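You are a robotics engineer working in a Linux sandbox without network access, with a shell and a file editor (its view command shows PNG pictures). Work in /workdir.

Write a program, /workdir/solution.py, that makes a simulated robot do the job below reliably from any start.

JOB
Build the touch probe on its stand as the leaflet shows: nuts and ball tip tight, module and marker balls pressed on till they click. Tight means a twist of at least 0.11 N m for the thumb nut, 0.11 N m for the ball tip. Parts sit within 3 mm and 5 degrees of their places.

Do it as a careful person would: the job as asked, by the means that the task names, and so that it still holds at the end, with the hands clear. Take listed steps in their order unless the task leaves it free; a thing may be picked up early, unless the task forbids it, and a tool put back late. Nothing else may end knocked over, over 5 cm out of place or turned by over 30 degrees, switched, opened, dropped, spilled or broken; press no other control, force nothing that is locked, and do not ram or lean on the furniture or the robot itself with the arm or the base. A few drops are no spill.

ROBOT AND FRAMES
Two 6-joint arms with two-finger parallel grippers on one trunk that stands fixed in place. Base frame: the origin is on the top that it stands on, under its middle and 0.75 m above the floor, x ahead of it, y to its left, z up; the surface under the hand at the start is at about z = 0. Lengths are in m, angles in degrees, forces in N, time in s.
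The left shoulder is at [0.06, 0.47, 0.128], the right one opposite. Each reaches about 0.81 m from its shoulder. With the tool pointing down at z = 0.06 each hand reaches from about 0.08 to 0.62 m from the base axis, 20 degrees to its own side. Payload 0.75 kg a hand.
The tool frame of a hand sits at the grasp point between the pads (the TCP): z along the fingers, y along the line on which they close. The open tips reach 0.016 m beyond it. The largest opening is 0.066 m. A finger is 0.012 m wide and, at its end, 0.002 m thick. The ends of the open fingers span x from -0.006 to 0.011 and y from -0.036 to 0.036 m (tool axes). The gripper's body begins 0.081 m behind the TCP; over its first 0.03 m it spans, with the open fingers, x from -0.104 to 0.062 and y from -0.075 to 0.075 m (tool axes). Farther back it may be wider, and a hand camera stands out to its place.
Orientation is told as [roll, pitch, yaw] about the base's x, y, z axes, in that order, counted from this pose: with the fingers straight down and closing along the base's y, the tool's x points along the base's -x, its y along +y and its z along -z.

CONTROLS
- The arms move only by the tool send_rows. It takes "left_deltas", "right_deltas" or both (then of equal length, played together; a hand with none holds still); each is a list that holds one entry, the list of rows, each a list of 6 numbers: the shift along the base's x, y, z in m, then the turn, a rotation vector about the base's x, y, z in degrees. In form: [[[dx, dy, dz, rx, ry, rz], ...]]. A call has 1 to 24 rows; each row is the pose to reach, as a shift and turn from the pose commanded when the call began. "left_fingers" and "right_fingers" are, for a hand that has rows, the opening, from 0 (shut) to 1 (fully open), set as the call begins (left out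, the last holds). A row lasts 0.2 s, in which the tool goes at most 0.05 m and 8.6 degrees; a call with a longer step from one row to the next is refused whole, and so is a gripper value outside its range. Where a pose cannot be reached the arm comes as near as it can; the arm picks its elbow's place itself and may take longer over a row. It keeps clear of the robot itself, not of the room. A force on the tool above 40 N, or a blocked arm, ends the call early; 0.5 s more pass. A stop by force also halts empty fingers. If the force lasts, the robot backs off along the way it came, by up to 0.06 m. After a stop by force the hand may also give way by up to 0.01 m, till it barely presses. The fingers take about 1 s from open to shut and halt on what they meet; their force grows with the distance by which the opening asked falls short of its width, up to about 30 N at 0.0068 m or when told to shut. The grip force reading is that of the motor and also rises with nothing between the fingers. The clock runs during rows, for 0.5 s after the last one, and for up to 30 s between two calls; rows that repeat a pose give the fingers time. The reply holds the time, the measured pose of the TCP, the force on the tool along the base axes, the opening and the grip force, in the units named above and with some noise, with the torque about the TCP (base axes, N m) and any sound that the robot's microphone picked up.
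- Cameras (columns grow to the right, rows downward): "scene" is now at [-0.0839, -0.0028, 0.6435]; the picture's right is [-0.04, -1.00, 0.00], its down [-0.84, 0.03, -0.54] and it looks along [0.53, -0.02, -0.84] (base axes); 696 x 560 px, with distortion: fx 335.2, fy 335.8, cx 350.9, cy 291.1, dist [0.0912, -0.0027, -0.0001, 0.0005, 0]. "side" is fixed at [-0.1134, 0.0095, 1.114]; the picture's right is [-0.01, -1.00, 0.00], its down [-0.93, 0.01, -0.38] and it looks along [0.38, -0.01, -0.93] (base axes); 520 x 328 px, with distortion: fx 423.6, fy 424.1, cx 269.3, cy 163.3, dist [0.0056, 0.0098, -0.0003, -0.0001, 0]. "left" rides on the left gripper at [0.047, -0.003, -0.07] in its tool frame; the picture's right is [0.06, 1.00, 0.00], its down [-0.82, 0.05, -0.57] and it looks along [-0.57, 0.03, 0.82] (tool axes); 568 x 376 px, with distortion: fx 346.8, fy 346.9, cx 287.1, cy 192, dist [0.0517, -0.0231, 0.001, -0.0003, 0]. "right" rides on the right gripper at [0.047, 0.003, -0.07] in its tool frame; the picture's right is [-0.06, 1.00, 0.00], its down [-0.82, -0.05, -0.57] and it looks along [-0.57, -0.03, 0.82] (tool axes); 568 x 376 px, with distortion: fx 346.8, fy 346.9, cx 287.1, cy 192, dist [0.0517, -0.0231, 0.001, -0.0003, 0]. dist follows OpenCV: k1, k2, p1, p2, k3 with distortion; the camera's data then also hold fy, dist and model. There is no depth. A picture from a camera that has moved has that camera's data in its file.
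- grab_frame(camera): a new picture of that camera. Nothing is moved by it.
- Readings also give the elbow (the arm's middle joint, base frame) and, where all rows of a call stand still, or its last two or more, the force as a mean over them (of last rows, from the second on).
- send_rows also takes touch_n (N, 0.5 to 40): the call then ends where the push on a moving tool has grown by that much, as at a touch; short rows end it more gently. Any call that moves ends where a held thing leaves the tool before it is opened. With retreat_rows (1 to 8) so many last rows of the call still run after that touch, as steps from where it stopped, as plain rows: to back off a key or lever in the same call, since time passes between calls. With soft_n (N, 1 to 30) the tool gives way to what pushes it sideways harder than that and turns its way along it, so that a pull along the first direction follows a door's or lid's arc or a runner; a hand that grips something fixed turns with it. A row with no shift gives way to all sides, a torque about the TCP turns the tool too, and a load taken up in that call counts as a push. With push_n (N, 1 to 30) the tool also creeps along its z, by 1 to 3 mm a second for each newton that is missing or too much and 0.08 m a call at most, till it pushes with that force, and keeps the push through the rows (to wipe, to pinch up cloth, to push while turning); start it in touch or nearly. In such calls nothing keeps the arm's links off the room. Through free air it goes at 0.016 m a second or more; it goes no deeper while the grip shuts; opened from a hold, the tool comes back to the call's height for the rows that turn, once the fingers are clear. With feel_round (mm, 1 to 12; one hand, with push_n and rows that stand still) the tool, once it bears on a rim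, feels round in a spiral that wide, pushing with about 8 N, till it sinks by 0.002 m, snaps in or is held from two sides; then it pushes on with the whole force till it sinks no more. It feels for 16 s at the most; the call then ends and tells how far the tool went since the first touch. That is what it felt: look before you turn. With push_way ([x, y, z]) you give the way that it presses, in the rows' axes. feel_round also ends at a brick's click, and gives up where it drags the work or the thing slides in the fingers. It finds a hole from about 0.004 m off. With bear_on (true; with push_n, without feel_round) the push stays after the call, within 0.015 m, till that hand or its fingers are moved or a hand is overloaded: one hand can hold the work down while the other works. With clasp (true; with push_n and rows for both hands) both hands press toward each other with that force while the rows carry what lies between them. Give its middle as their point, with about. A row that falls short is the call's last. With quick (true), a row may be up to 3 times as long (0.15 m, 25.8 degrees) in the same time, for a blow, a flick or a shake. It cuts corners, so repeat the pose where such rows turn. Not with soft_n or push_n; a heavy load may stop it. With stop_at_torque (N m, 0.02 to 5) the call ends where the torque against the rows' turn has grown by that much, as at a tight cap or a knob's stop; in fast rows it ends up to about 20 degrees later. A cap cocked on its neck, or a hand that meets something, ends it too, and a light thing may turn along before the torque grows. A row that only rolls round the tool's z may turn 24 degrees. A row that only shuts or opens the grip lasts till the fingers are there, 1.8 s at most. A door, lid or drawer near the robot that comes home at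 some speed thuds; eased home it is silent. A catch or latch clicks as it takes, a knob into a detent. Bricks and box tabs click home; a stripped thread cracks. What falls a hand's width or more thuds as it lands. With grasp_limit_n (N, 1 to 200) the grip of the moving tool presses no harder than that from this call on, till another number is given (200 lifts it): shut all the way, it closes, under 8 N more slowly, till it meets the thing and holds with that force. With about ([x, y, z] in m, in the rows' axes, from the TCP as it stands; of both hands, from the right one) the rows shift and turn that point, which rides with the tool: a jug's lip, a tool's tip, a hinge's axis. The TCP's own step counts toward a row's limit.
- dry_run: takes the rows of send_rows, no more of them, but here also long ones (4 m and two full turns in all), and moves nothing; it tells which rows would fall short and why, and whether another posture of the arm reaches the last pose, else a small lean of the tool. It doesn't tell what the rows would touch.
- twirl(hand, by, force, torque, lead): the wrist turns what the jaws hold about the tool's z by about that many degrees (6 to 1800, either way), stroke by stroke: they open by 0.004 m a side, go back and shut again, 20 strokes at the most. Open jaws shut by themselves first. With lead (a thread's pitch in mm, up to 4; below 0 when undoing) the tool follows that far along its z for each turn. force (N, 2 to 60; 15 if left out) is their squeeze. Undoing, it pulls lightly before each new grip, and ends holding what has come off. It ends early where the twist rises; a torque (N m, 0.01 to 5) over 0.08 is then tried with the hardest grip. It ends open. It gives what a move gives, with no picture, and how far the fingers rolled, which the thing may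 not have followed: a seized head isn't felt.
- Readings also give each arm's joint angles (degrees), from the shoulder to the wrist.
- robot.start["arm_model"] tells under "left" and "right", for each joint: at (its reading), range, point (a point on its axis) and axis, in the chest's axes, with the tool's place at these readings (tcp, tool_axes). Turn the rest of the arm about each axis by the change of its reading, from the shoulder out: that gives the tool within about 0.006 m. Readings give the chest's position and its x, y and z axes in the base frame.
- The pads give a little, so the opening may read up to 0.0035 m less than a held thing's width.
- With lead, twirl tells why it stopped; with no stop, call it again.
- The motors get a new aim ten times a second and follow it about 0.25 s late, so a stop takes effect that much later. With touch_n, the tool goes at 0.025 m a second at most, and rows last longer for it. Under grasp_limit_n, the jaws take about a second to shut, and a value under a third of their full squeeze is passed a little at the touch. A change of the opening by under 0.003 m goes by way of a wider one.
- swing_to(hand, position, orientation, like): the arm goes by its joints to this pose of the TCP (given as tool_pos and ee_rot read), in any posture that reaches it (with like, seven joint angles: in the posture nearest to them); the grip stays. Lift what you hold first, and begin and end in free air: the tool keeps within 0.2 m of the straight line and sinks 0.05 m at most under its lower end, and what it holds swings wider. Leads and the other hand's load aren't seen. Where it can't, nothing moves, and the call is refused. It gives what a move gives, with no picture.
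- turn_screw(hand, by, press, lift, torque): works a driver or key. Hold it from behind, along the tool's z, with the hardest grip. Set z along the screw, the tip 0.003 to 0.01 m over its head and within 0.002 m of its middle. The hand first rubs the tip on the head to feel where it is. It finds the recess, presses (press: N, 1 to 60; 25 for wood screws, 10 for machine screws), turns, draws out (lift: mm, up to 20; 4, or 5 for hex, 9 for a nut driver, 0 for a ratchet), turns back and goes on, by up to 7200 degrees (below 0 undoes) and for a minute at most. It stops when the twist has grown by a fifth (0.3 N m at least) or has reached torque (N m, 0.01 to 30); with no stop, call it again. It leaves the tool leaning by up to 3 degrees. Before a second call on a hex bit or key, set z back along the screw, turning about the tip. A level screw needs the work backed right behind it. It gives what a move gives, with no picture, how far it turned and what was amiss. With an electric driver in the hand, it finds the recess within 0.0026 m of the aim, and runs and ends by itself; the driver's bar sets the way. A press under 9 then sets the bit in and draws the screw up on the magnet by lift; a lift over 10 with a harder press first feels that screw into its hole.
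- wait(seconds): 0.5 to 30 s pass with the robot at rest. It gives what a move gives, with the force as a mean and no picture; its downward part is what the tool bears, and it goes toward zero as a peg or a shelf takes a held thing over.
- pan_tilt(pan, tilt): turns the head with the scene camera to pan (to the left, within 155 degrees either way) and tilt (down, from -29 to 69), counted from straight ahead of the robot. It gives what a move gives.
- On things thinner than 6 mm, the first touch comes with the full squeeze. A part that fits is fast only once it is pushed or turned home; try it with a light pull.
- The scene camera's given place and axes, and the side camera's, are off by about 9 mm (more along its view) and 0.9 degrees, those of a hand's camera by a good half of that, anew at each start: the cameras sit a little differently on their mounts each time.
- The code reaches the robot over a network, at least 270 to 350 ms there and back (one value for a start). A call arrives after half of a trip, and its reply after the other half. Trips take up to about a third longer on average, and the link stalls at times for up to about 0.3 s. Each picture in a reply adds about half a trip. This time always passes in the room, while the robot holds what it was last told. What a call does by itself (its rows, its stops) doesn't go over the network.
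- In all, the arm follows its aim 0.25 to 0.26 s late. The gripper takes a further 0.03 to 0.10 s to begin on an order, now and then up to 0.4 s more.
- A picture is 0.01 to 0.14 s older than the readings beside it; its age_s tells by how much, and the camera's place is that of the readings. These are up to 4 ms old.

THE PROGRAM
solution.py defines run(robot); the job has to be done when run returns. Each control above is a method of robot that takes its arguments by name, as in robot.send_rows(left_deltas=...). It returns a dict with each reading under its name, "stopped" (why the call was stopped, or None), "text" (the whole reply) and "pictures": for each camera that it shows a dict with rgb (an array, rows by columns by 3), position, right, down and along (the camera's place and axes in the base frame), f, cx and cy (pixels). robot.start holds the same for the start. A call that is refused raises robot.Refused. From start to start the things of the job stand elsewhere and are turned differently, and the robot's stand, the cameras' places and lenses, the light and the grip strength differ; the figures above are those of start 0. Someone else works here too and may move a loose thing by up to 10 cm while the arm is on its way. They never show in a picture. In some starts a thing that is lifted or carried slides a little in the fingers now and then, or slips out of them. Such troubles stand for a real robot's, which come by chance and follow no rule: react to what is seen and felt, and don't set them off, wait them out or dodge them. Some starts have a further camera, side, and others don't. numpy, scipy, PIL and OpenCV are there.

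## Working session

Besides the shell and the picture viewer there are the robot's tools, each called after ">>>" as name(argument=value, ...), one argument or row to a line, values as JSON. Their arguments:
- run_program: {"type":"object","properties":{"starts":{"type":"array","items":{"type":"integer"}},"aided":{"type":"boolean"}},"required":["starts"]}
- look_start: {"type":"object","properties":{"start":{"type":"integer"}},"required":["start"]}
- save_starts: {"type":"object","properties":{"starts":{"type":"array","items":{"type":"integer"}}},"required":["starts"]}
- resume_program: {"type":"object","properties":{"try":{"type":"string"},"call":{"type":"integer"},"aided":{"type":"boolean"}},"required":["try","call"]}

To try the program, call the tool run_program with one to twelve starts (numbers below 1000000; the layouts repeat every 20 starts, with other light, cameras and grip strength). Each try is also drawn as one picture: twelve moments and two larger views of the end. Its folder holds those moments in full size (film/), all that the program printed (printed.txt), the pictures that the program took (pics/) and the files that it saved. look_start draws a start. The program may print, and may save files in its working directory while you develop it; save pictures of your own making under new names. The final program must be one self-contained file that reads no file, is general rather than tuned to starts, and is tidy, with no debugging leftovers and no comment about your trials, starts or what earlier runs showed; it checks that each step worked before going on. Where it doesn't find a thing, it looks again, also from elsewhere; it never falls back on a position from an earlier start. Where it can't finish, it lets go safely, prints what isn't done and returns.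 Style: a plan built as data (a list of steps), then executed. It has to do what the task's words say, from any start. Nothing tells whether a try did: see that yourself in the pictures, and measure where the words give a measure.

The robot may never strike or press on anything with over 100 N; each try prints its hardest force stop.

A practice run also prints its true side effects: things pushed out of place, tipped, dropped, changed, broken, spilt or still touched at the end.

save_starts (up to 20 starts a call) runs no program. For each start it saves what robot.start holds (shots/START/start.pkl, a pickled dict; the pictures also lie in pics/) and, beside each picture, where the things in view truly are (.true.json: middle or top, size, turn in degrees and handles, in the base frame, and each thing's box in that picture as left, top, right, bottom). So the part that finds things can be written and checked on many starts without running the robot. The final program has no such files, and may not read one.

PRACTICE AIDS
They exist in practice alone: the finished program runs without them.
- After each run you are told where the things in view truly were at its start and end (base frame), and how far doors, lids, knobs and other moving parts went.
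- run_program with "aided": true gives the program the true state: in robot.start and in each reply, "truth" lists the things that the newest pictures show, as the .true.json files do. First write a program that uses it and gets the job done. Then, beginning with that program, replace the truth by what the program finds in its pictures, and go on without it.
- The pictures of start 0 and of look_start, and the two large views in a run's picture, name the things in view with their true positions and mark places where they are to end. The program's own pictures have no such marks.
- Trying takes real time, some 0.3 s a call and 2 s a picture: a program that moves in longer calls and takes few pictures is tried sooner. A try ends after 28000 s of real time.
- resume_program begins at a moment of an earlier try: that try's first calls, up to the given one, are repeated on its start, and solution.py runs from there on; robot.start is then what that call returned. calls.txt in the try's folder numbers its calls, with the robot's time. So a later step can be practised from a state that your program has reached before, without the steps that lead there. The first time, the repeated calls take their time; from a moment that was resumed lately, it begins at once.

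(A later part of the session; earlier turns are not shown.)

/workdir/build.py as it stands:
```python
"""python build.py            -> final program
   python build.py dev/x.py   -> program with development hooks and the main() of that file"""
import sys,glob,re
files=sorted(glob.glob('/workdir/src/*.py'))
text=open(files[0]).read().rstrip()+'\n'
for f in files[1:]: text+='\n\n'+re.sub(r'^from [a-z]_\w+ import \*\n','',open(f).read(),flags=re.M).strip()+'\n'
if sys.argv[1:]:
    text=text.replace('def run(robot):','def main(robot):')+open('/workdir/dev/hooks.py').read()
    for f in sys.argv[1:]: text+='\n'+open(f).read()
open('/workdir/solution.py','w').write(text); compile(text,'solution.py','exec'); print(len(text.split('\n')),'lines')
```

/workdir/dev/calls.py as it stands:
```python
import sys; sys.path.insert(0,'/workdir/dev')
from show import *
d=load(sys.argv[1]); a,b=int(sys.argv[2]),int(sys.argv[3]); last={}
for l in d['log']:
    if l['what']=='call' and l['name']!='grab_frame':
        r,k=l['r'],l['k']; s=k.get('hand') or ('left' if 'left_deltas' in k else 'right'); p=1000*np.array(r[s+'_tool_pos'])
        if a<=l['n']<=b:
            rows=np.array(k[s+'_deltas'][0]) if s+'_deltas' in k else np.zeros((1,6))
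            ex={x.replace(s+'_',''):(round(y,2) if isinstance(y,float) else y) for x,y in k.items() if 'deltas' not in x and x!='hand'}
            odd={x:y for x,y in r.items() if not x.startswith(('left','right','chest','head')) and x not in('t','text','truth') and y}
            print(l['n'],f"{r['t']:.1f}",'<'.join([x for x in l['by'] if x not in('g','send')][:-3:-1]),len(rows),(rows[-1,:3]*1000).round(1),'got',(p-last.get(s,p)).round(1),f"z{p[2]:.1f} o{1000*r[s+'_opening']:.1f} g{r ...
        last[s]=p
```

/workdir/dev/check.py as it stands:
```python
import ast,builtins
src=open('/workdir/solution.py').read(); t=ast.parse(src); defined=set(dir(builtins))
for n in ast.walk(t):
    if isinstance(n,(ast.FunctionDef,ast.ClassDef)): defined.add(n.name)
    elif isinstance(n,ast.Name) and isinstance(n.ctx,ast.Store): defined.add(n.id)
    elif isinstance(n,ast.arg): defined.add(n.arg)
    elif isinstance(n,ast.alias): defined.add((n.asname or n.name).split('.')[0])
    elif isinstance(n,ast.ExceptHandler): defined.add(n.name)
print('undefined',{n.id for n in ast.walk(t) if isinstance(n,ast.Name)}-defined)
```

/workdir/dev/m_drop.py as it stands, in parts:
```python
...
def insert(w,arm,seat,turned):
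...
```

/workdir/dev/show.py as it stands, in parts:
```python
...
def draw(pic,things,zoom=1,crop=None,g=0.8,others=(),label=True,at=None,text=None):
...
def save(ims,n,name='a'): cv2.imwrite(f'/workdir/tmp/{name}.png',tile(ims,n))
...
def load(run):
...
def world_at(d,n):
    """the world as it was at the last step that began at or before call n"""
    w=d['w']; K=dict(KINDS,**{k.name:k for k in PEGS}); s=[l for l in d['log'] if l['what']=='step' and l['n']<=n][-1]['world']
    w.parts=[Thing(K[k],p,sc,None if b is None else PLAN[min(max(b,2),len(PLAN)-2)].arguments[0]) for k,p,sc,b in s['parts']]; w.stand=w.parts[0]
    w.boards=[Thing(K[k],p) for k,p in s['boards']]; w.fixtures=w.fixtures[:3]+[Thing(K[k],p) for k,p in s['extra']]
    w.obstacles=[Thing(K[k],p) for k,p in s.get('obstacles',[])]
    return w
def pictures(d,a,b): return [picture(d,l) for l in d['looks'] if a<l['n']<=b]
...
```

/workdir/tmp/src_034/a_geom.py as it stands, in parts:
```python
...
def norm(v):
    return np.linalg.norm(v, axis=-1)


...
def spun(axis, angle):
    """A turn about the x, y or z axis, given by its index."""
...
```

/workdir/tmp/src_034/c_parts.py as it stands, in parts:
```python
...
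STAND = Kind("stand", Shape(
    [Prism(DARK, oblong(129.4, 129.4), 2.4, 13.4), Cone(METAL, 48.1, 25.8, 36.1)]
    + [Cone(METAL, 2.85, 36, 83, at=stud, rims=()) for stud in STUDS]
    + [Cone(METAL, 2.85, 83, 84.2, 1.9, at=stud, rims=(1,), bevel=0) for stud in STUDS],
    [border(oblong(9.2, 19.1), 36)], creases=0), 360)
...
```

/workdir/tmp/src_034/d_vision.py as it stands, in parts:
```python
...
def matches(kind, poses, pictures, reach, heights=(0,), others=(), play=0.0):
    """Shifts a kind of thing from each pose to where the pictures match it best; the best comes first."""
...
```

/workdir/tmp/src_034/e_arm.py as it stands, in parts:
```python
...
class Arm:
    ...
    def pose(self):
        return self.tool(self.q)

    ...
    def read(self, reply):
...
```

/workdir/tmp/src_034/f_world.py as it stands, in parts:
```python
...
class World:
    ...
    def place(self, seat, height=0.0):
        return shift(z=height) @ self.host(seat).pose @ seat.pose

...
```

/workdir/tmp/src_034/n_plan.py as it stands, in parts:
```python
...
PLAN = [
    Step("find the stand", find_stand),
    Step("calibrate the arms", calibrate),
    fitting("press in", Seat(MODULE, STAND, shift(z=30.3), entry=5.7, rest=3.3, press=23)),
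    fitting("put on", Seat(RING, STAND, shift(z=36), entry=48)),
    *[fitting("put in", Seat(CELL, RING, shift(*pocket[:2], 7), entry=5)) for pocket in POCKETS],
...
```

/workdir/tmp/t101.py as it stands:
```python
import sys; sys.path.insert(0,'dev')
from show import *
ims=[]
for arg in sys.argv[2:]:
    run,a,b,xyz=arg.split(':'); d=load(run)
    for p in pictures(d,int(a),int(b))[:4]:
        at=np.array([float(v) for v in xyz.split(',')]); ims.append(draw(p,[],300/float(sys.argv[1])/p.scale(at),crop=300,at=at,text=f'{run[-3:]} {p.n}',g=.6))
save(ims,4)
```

```bash
cd /workdir && cat tmp/chain.txt | cut -c1-300; pgrep -af t_chain; awk '$1>=569 && $1<=660' runs/034_start186/notes.txt | grep "judge\|seated\|sight_load" | cut -c1-190;  awk '$1>=706' runs/034_start183/notes.txt | grep "judge\|pick_up" | cut -c1-190; python tmp/t101.py 170 034_start183:764:774:185,-82,29 034_start194:485:496:423,224,52 034_start198:376:404:330,-50,70
```

```text
bash: line 364: setsid: command not found
569 seated 0.3 0.77 [ 0.1  0.   0.3  0.  -0.   0. ] true (array([312., -19.,  69.]), 0, -44.0)
573 judge nut [457.69 -51.32   8.18] tilt 0 score 0.83 views 2 true (array([463., -52.,   8.]), 0, -168.0)
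608 judge nut [352.55 -13.99  69.36] tilt 0 score 0.33 views 2 true (array([355., -13.,  72.]), 180, -110.0)
629 judge nut [350.47 -11.99  68.92] tilt 0 score 0.67 views 2 true (array([355., -13.,  72.]), 180, -110.0)
643 sight_load 0.63 [-0.61  0.18  2.95 -0.01 -0.15  0.  ]
651 seated 0.7!NO 0.37 [ 0.  -0.   0.7 -0.   0.  -0. ] true (array([366., -50.,  82.]), 180, -10.0)
658 judge nut [361.47 -49.12  78.49] tilt 1 score 0.72 views 2 true (array([366., -50.,  82.]), 180, -10.0)
710 judge star [195.1  156.56  11.18] tilt 8 score 0.63 views 2 true (array([211., 149.,  11.]), 8, 67.0)
718 pick_up True opening 12.0 grip-plan [-0.29  0.   -0.   -0.18 -0.11  0.13]
746 judge star [ 322.74 -172.57   67.74] tilt 56 score 0.24 views 2 true (array([180., -82.,  29.]), 90, 23.0)
764 judge star [175.95 -72.9   29.51] tilt 32 score 0.31 views 2 true (array([180., -82.,  29.]), 90, 23.0)
783 judge star [253.65 -60.21  29.31] tilt 62 score 0.41 views 2 true (array([180., -82.,  29.]), 90, 23.0)
787 pick_up False opening 43.8 
794 judge star [266.72 -44.89   5.96] tilt 176 score 0.29 views 2 true (array([180., -82.,  29.]), 90, 23.0)
816 judge star [243.08 -58.1   10.52] tilt 2 score 0.28 views 2 true (array([180., -82.,  29.]), 90, 23.0)
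838 judge star [ 291.22 -181.42   50.39] tilt 60 score 0.15 views 2 true (array([180., -82.,  29.]), 90, 23.0)
856 judge star [ 329.31 -129.3    35.38] tilt 58 score 0.40 views 2 true (array([180., -82.,  29.]), 90, 23.0)
859 pick_up False opening 43.9 
866 judge star [ 327.79 -124.35   39.4 ] tilt 60 score 0.41 views 2 true (array([180., -82.,  29.]), 90, 23.0)
869 pick_up False opening 44.0 
877 judge star [ 338.38 -123.39   34.37] tilt 58 score 0.51 views 2 true (array([180., -82.,  29.]), 90, 23.0)
881 pick_up False opening 44.0 
887 judge star [ 347.82 -127.16   37.39] tilt 57 score 0.52 views 2 true (array([180., -82.,  29.]), 90, 23.0)
890 pick_up False opening 43.8 
897 judge star [ 368.24 -138.23   25.26] tilt 11 score 0.35 views 2 true (array([180., -82.,  29.]), 90, 23.0)
901 pick_up False opening 44.1 
907 judge star [ 365.3  -125.41   38.6 ] tilt 27 score 0.26 views 2 true (array([180., -82.,  29.]), 90, 23.0)
926 judge star [381.17 -69.    40.19] tilt 147 score 0.25 views 2 true (array([180., -82.,  29.]), 90, 23.0)
948 judge star [ 287.05 -682.05   21.43] tilt 58 score 0.31 views 2 true (array([180., -82.,  29.]), 90, 23.0)
```

View /workdir/tmp/a.png

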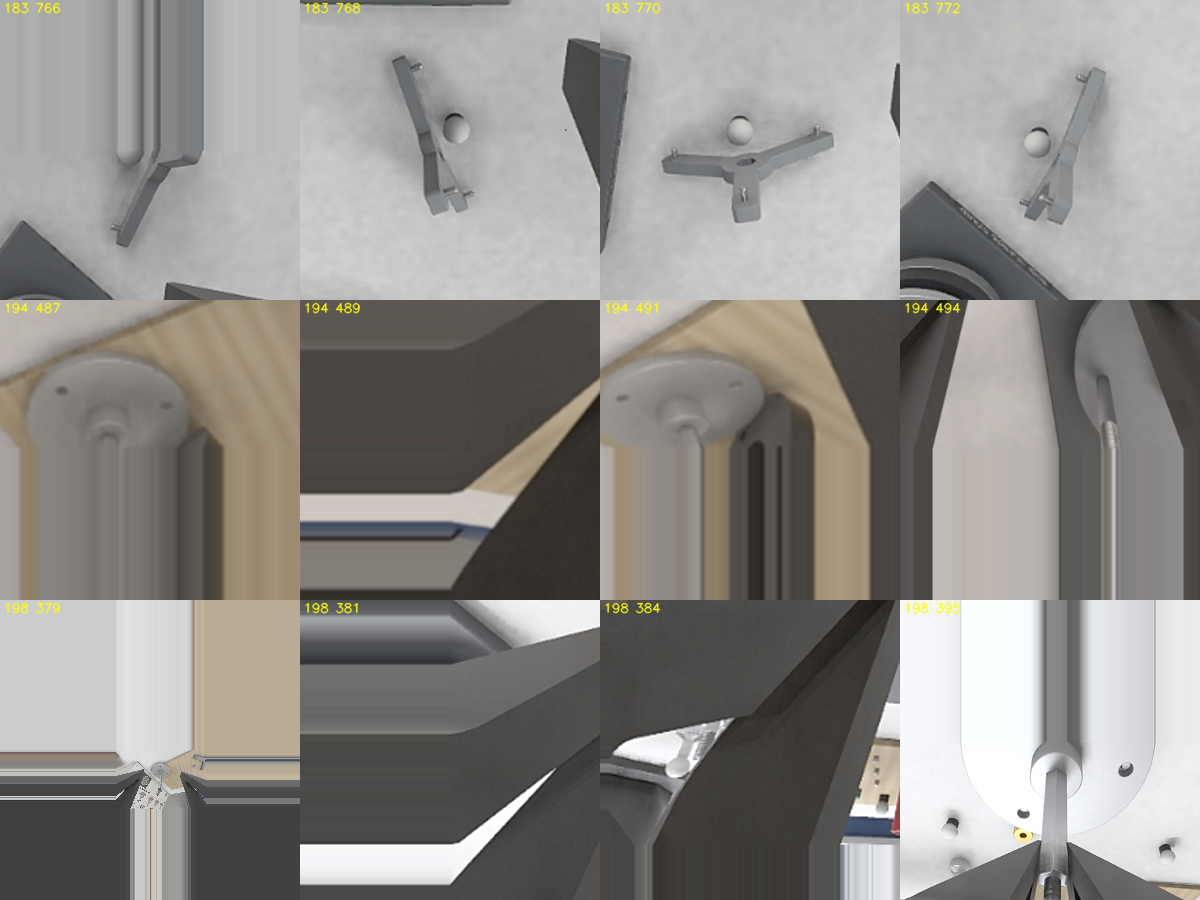

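```bash
cd /workdir && (SRC=/workdir/tmp/src_034 nohup nice -n 19 python dev/t_chain.py 3 400 > tmp/chain.txt 2>&1 &) ; python tmp/t80.py 2>&1 | grep "^  " | cut -c1-140; python - <<'E'
import glob,re
rows=[]
for f in sorted(glob.glob('/workdir/runs/03[14]*/notes.txt')):
    L=open(f).read().split('\n')
    for i,l in enumerate(L):
        if 'FALL' in l:
            z=float(re.findall(r'-?\d+\.?\d*',l)[-1]); how=l.split()[3]
            for m in L[i+1:i+14]:
                if ' judge ' in m:
                    t=re.findall(r'\), (\d+),',m); rows.append((z,how,m.split()[2],t[0] if t and m.split()[2]!='ball' else m.split('tilt')[1].split()[0]+'?')); break
print(' '.join(f'{z:.0f}{h[0]}:{k}:{t}' for z,h,k,t in sorted(rows)))
E
```

```text
    143 sensor ring at [293.  40. 148.] dt 6 ['travel', 'fly'] ->  (array([157., -50.,   7.]), 0, 175.0)
    379 tool plate at [436. 187. 123.] dt 2 ['back_off', 'steer'] ->  (array([437., 194.,  54.]), 0, -36.0)
    243 tool plate at [324. -58. 186.] dt 7 ['insert', 'line_up'] -> None
    948 marker star at [ 125. -146.   59.] dt 3 ['travel', 'fly'] ->  (array([ 139., -136.,    7.]), 0, 111.0) 
    988 ball tip at [322. -49. 202.] dt 7 ['travel', 'fly'] ->  (array([ 325., -163.,   10.]), 96, -100.0)
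    233 load cell at [349. -17.  96.] dt 7 ['insert', 'line_up'] ->  (array([ 459., -457.,   15.]), 0, 178.0) 
    406 load cell at [349. -20. 107.] dt 5 ['travel', 'fly'] ->  (array([ 309., -552.,    7.]), 0, 78.0)
    272 amplifier module at [188. -72.  64.] dt 189 ['travel', 'fly'] ->  (array([185., -66.,  12.]), 0, 135.0)
    246 tool plate at [327.  13. 168.] dt 9 ['travel', 'fly'] ->  (array([428.,  11.,  24.]), 118, 110.0)
    337 marker ball at [127.  22.  74.] dt 37 ['travel', 'fly'] -> None
    175 probe stem at [313. -48. 185.] dt 5 ['travel', 'fly'] ->  (array([ 187., -112.,   28.]), 180, 142.0)
    243 load cell at [ 179. -153.   58.] dt 3 ['pick_up', 'back_off'] ->  (array([ 207., -245.,    7.]), 0, 116.0) 
    573 thumb nut at [232. -71.  55.] dt 2 ['pick_up', 'back_off'] ->  (array([ 340., -556.,    8.]), 0, -149.0)
    187 load cell at [ 474. -140.   52.] dt 2 ['pick_up', 'back_off'] ->  (array([ 531., -271.,    7.]), 0, 50.0)
    150 sensor ring at [272.  47. 143.] dt 16 ['travel', 'fly'] ->  (array([329.,  49.,  39.]), 28, 34.0) 
    189 sensor ring at [378. 150. 219.] dt 5 ['travel', 'fly'] ->  (array([413.,  27.,   6.]), 180, 106.0)
    549 thumb nut at [422.  44. 207.] dt 5 ['travel', 'fly'] ->  (array([ 357., -193.,   16.]), 0, 138.0)
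    523 thumb nut at [264.  71. 151.] dt 48 ['insert', 'line_up'] ->  (array([262.,  81.,  88.]), 0, -26.0) 
    683 thumb nut at [263.  13. 147.] dt 26 ['insert', 'line_up'] ->  (array([262.,  18.,  88.]), 0, 148.0) 
    710 thumb nut at [264.  15. 177.] dt 3 ['pick_up', 'back_off'] ->  (array([255.,  65.,  82.]), 0, -138.0) 
    737 thumb nut at [256.  68. 146.] dt 2 ['pick_up', 'back_off'] ->  (array([255.,  10.,  88.]), 0, 142.0) 
    775 thumb nut at [259.  15. 133.] dt 3 ['travel', 'fly'] ->  (array([307.,  42.,  82.]), 0, -25.0) 
    807 thumb nut at [309.  43. 134.] dt 2 ['pick_up', 'back_off'] ->  (array([256.,  12.,  88.]), 0, 134.0) 
    848 thumb nut at [267.   6. 160.] dt 3 ['pick_up', 'back_off'] ->  (array([248.,  68.,  82.]), 0, -122.0)
    183 sensor ring at [431. 281.  96.] dt 5 ['travel', 'fly'] ->  (array([397., 368.,  14.]), 0, 26.0) 
    1068 marker ball at [ 159. -111.   29.] dt 24 ['put_aside', 'set_down'] ->  (array([ 308., -206.,    7.]), 81, 146.0)
    517 tool plate at [325. -43. 174.] dt 9 ['travel', 'fly'] ->  (array([319., -37., 130.]), 1, 34.0)
    840 thumb nut at [305. -22. 136.] dt 5 ['travel', 'fly'] ->  (array([238., -42.,  10.]), 55, 72.0) 
    1021 ball tip at [ 353. -592.   75.] dt 2 ['travel', 'fly'] ->  (array([ 346., -591.,   24.]), 0, -8.0)
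    185 load cell at [421. -61.  54.] dt 5 ['travel', 'fly'] ->  (array([458., -59.,   7.]), 0, 177.0) 
    489 thumb nut at [ 349. -149.   70.] dt 5 ['travel', 'fly'] ->  (array([453.,  47.,   8.]), 0, 27.0) 
    1001 marker star at [415. 214.  55.] dt 3 ['pick_up', 'back_off'] ->  (array([398., 236.,  15.]), 0, -108.0)
    153 sensor ring at [275.  80. 137.] dt 15 ['travel', 'fly'] ->  (array([358., 136.,  15.]), 12, 44.0)
    683 thumb nut at [403. 222.  56.] dt 3 ['sink', 'lower'] ->  (array([405., 225.,   8.]), 0, -122.0)
    342 load cell at [ 225. -202.   58.] dt 3 ['travel', 'fly'] ->  (array([ 224., -206.,    7.]), 0, -86.0) 
    1041 ball tip at [ 482. -276.  145.] dt 5 ['travel', 'fly'] ->  (array([ 519., -410.,   14.]), 113, -51.0)
    530 tool plate at [265. -43. 159.] dt 5 ['travel', 'fly'] ->  (array([154., -44.,  55.]), 12, -22.0)
30l:module:0 31l:bush:0 33l:tip:0 35l:ball:0? 35l:bush:0 36l:cell:90 37l:nut:16 39l:bush:0 43l:nut:0 65o:module:29 66w:cell:0 68w:nut:0 69o:module:24 69w:plate:7 72o:module:4 75o:cell:0 77o:cell:0 77o:module:7 78o:cell:0 78o:cell:0 78w:bush:0 79o:cell:0 80o:cell:0 81w:cell:0 82o:cell:0 82o:module:90 82w:bush:0 82w:cell:0 83o:module:90 86w:bush:180 87w:cell:0 96w:module:180 96w:nut:0 97w:star:7 99w:plate:10 100w:module:90 102w:bush:0 102w:nut:90 102w:ring:5 103w:ring:6 105w:nut:0 107w:bush:0 108o:bush:0 108o:bush:180 108w:module:90 109o:plate:0 109o:ring:0 110o:plate:10 110w:ring:26 112o:plate:0 113o:nut:180 116o:nut:90 116w:ball:0? 116w:cell:0 117o:bush:22 117o:nut:180 117o:ring:0 119w:module:90 119w:plate:0 120o:bush:0 120w:cell:90 120w:plate:1 121w:ball:0? 121w:cell:0 122w:ring:25 122w:stem:90 125o:ring:0 126o:ring:0 128w:nut:0 130o:nut:0 130w:ring:5 131w:plate:11 131w:ring:24 133w:cell:0 136w:ball:0? 136w:module:90 138w:stem:0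 139w:ring:60 141w:stem:90 144w:cell:0 147w:nut:0 149w:tip:0 151w:cell:0 151w:stem:90 154w:stem:180 156w:star:12 164w:nut:0 165w:star:9 165w:tip:0 167w:bush:0 168o:star:0 168o:stem:0 168w:tip:96 169o:stem:0 170w:ring:6 172o:ball:0? 173o:ball:78? 173w:tip:0 174o:ball:0? 174o:ball:83? 174o:star:0 174o:star:0 174w:star:90 180w:bush:0 184o:tip:0 189o:ball:0? 209w:bush:0 218w:nut:0 240w:ball:0?
```

```bash
cd /workdir && python dev/calls.py 034_start198 386 404 | cut -c1-150; ls runs/033_start175/pics/*scene.png runs/034_start194/pics/*scene.png runs/034_start186/pics/*scene.png runs/033_start161/pics/*scene.png; awk '$1>=693 && $1<=735' runs/034_start189/notes.txt | grep "judge\|pick_up\|set_down" | cut -c1-190;  awk '$1>=486 && $1<=500' runs/033_start173/notes.txt | grep "judge\|pick_up\|set_down" | cut -c1-190; cat > tmp/t123.py <<'E'
import cv2,glob,numpy as np
ims=[]
for r in ('033_start175','034_start194','034_start186'):
    f=sorted(glob.glob(f'/workdir/runs/{r}/pics/*scene.png'),key=lambda s:int(s.split('/')[-1].split('_')[0]))
    a,b=[cv2.imread(x).astype(np.float32) for x in (f[2],f[-1])]
    g=np.median(b/(a+1),(0,1)); print(g)
    d=np.abs(cv2.GaussianBlur(b-a*g,(0,0),1.5)).max(2); print(np.percentile(d,[50,90,97]))
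    ims.append(np.vstack([b[60:480],np.repeat((d*10).clip(0,255)[60:480,:,None],3,2)]))
cv2.imwrite('/workdir/tmp/a.png',np.hstack(ims).astype(np.uint8))
E
python tmp/t123.py
```

```text
386 885.9 land<land 10 [  0.5  -0.3 -15.1] got [  0.9  -1.6 -13.8] z66.4 o23.8 g0 F [1.0, -0.1, 2.2]  
387 888.7 land<land 10 [-0.1  0.5 -0.6] got [ 0.5  1.4 -1.3] z65.1 o23.8 g0 F [1.1, -0.6, 1.9]  
388 890.1 set_fingers<pick_up 2 [0. 0. 0.] got [-0.2 -0.4 -1.3] z63.8 o9.5 g33 F [0.2, 0.5, 4.0] {'fingers': 0.0} 
389 892.3 move<back_off 7 [ 2.5  0.1 47.8] got [-3.2  1.6 29.6] z93.4 o9.5 g33 F [0.4, -0.8, -5.8]  
390 895.1 move<fly 9 [-117.4 -252.9   60.7] got [-112.5 -252.8   69.8] z163.2 o9.5 g34 F [-3.4, 6.6, -4.0]  
391 896.5 set_fingers<fall 2 [0. 0. 0.] got [ 0.4 -0.1  0.1] z163.3 o14.6 g0 F [-2.7, 5.2, -1.4] {'fingers': 0.22} 
392 897.9 set_fingers<fall 2 [0. 0. 0.] got [ 0.  -0.3  0.1] z163.4 o9.4 g33 F [-0.8, 2.4, 0.9] {'fingers': 0.0} 
393 898.9 move<fly 1 [ 0.9  0.5 10.1] got [-0.3 -0.1  9.2] z172.6 o9.4 g33 F [-5.3, 8.9, -4.1]  
394 901.8 land<land 10 [ -1.8  -0.5 -14.3] got [  1.4  -1.9 -11. ] z161.6 o9.4 g33 F [2.0, -2.0, 0.2]  
396 904.4 move<fly 6 [-103.7   63.3   11. ] got [-84.5  68.4  -3. ] z158.6 o9.8 g33 F [7.9, -5.8, -2.8]  
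398 907.8 move<fly 6 [104.6 -62.2   1.2] got [ 81.5 -63.9  11.2] z169.8 o9.4 g33 F [-4.9, 9.3, -4.5]  
399 909.6 move<back_off 5 [-2.4  4.2 18.1] got [-0.2  1.4 18. ] z187.8 o9.4 g33 F [-4.7, 6.7, -5.4]  
400 912.1 move<fly 7 [-171.8   50.2  -78.6] got [-171.5   50.4  -83.8] z104.0 o9.4 g33 F [1.9, -6.4, -1.6]  
401 914.9 land<land 10 [ -0.1   0.2 -27.3] got [-3.  -1.7 -7.6] z96.4 o9.4 g32 F [-1.2, 1.6, 6.2]  
403 918.0 set_fingers<let_go 2 [0. 0. 0.] got [ 0.1  1.  -2.7] z93.7 o25.5 g0 F [0.1, -0.8, 0.9] {'fingers': 0.38} 
404 920.3 move<back_off 7 [ 5.   5.8 51.1] got [ 5.   9.4 33.7] z127.4 o25.5 g0 F [-0.5, -1.0, -2.8]  
runs/033_start161/pics/000_scene.png
runs/033_start161/pics/006_scene.png
runs/033_start161/pics/138_scene.png
runs/033_start161/pics/353_scene.png
runs/033_start175/pics/000_scene.png
runs/033_start175/pics/006_scene.png
runs/033_start175/pics/1265_scene.png
runs/033_start175/pics/136_scene.png
runs/034_start186/pics/000_scene.png
runs/034_start186/pics/006_scene.png
runs/034_start186/pics/1036_scene.png
runs/034_start186/pics/136_scene.png
runs/034_start194/pics/000_scene.png
runs/034_start194/pics/006_scene.png
runs/034_start194/pics/137_scene.png
runs/034_start194/pics/439_scene.png
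runs/034_start194/pics/538_scene.png
700 judge nut [195.57  -1.51   9.68] tilt 93 score 0.66 views 2 true (array([195.,   0.,  10.]), 90, 29.0)
709 pick_up True opening 18.3 grip-plan [-0.13  0.   -1.77  0.09 -0.33  0.36]
718 set_down [180.8 -67.4   1.4  12.  -44.7]
725 judge nut [181.83 -62.81   8.41] tilt 0 score 0.43 views 2 true (array([153.,  -9.,   8.]), 0, 119.0)
728 pick_up False opening 43.8 
734 judge nut [ 386.58 -128.74   11.05] tilt 90 score 0.63 views 2 true (array([ 387., -126.,   10.]), 90, 1.0)
491 judge nut [442.4   98.02   8.13] tilt 0 score 0.41 views 2 true (array([496., 162.,   8.]), 0, -106.0)
494 pick_up False opening 44.0 
[0.9878049  0.98876405 0.98895025]
[ 1.06428772  3.59664571 12.30983321]
[0.98630136 0.9876543  0.9886364 ]
[1.12405902 2.73009777 5.37261926]
[0.9900498  0.99115044 0.99206346]
[ 1.34479779  3.21677365 16.38855764]
```

View /workdir/tmp/a.png

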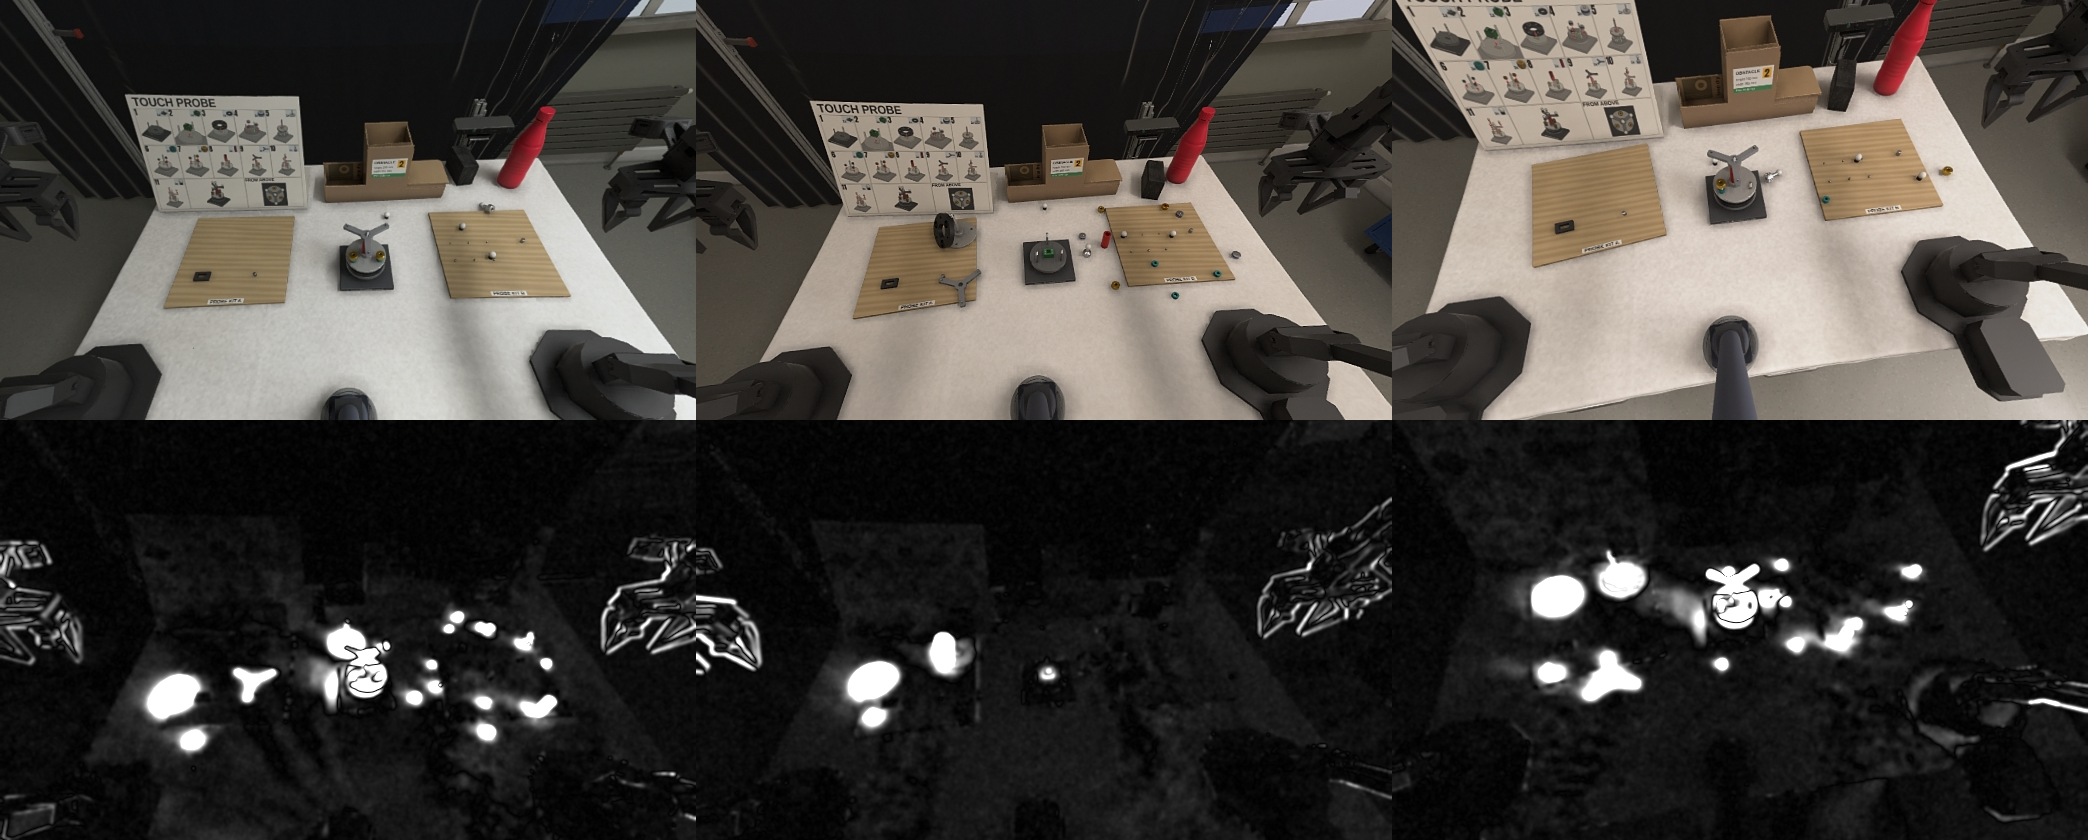

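```bash
cd /workdir && cat > tmp/t124.py <<'E'
import sys; sys.path.insert(0,'/workdir/dev')
from show import *
d=load('034_start198'); ims=[]
for a,b in ((404,411),(438,445)):
  for p in pictures(d,a,b)[:3]:
    w=world_at(d,404); seat=PLAN[7].arguments[0]; stand=w.stand; pivot=w.place(seat,27)[:3,3]
    turns = [stand.pose @ spun(2, yaw) for yaw in range(-30, 31, 4)]
    g=matches(STAND, turns, [p], 0.35 * norm(p.eye - pivot))[:4]; print(p.n,[(x.pose[:2,3].round(),round(float(x.score),2)) for x in g],0.35 * norm(p.eye - pivot))
    ims.append(draw(p,[stand,g[0]]))
save(ims,3)
E
python tmp/t124.py; cat tmp/chain.txt | wc -l; grep "NONE\|LOOP\|Error" tmp/chain.txt
```

```text
407 [(array([272.,  -4.]), 0.26), (array([272.,   6.]), 0.25), (array([272.,  -3.]), 0.25), (array([279.,  -4.]), 0.25)] 91.92261648861783
409 [(array([274.,  -3.]), 0.26), (array([272.,  -4.]), 0.25), (array([272.,   6.]), 0.25), (array([279.,  -4.]), 0.25)] 91.77405655450927
440 [(array([272.,   1.]), 0.28), (array([272.,  -0.]), 0.27), (array([249.,   1.]), 0.25), (array([273.,   1.]), 0.21)] 90.20090676082287
442 [(array([256.,   1.]), 0.37), (array([255.,   1.]), 0.36), (array([251.,  16.]), 0.32), (array([264.,   9.]), 0.32)] 89.74067646968449
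444 [(array([272.,  -1.]), 0.25), (array([273.,  -1.]), 0.24), (array([264.,   3.]), 0.23), (array([272., -10.]), 0.22)] 90.32673740170073
18
10 marker ball at [351. -62.  72.] rel [ 16. -15.] t83 | NONE inf 2s
16 thumb nut at [506. 206.  10.] rel [228. 159.] t90 | NONE inf 1s
20 tool plate at [389. -58.  38.] rel [56. -3.] t117 | NONE inf 1s
```

View /workdir/tmp/a.png

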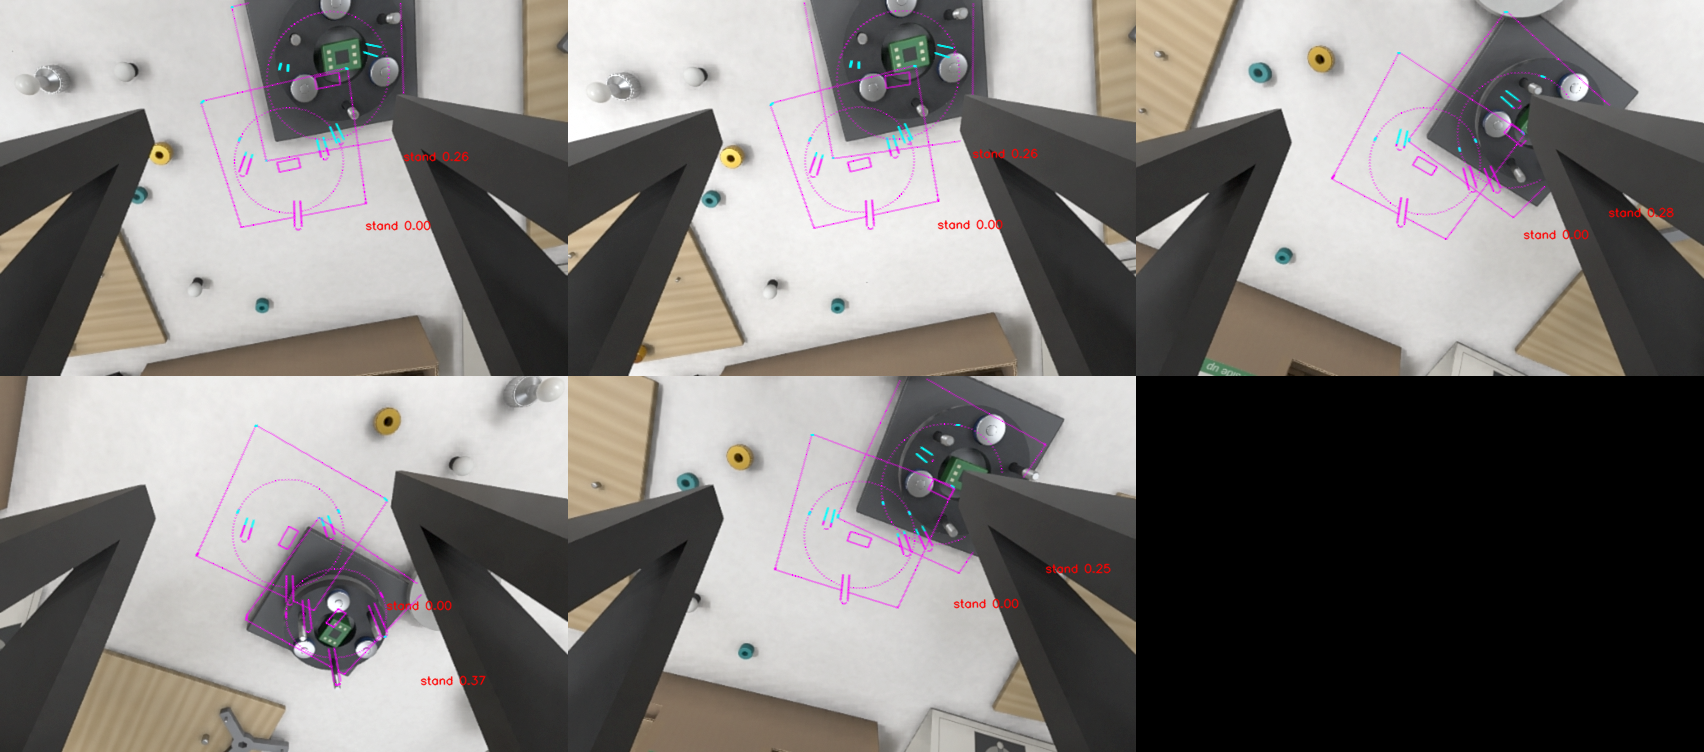

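```bash
cd /workdir && python build.py && python dev/check.py; wc -l src/*.py solution.py; cat tmp/chain.txt | wc -l; grep "NONE\|LOOP" tmp/chain.txt | head -40; pgrep -fa t_chain
```

```text
2137 lines
undefined set()
   120 src/a_geom.py
   170 src/b_solids.py
   113 src/c_parts.py
   201 src/d_vision.py
   268 src/e_arm.py
   166 src/f_world.py
   104 src/g_calibrate.py
   232 src/h_survey.py
   124 src/i_inspect.py
   150 src/j_grasp.py
   210 src/k_place.py
    58 src/l_screw.py
    65 src/m_turn.py
   155 src/n_plan.py
  2136 solution.py
  4272 total
24
10 marker ball at [351. -62.  72.] rel [ 16. -15.] t83 | NONE inf 2s
16 thumb nut at [506. 206.  10.] rel [228. 159.] t90 | NONE inf 1s
20 tool plate at [389. -58.  38.] rel [56. -3.] t117 | NONE inf 1s
```

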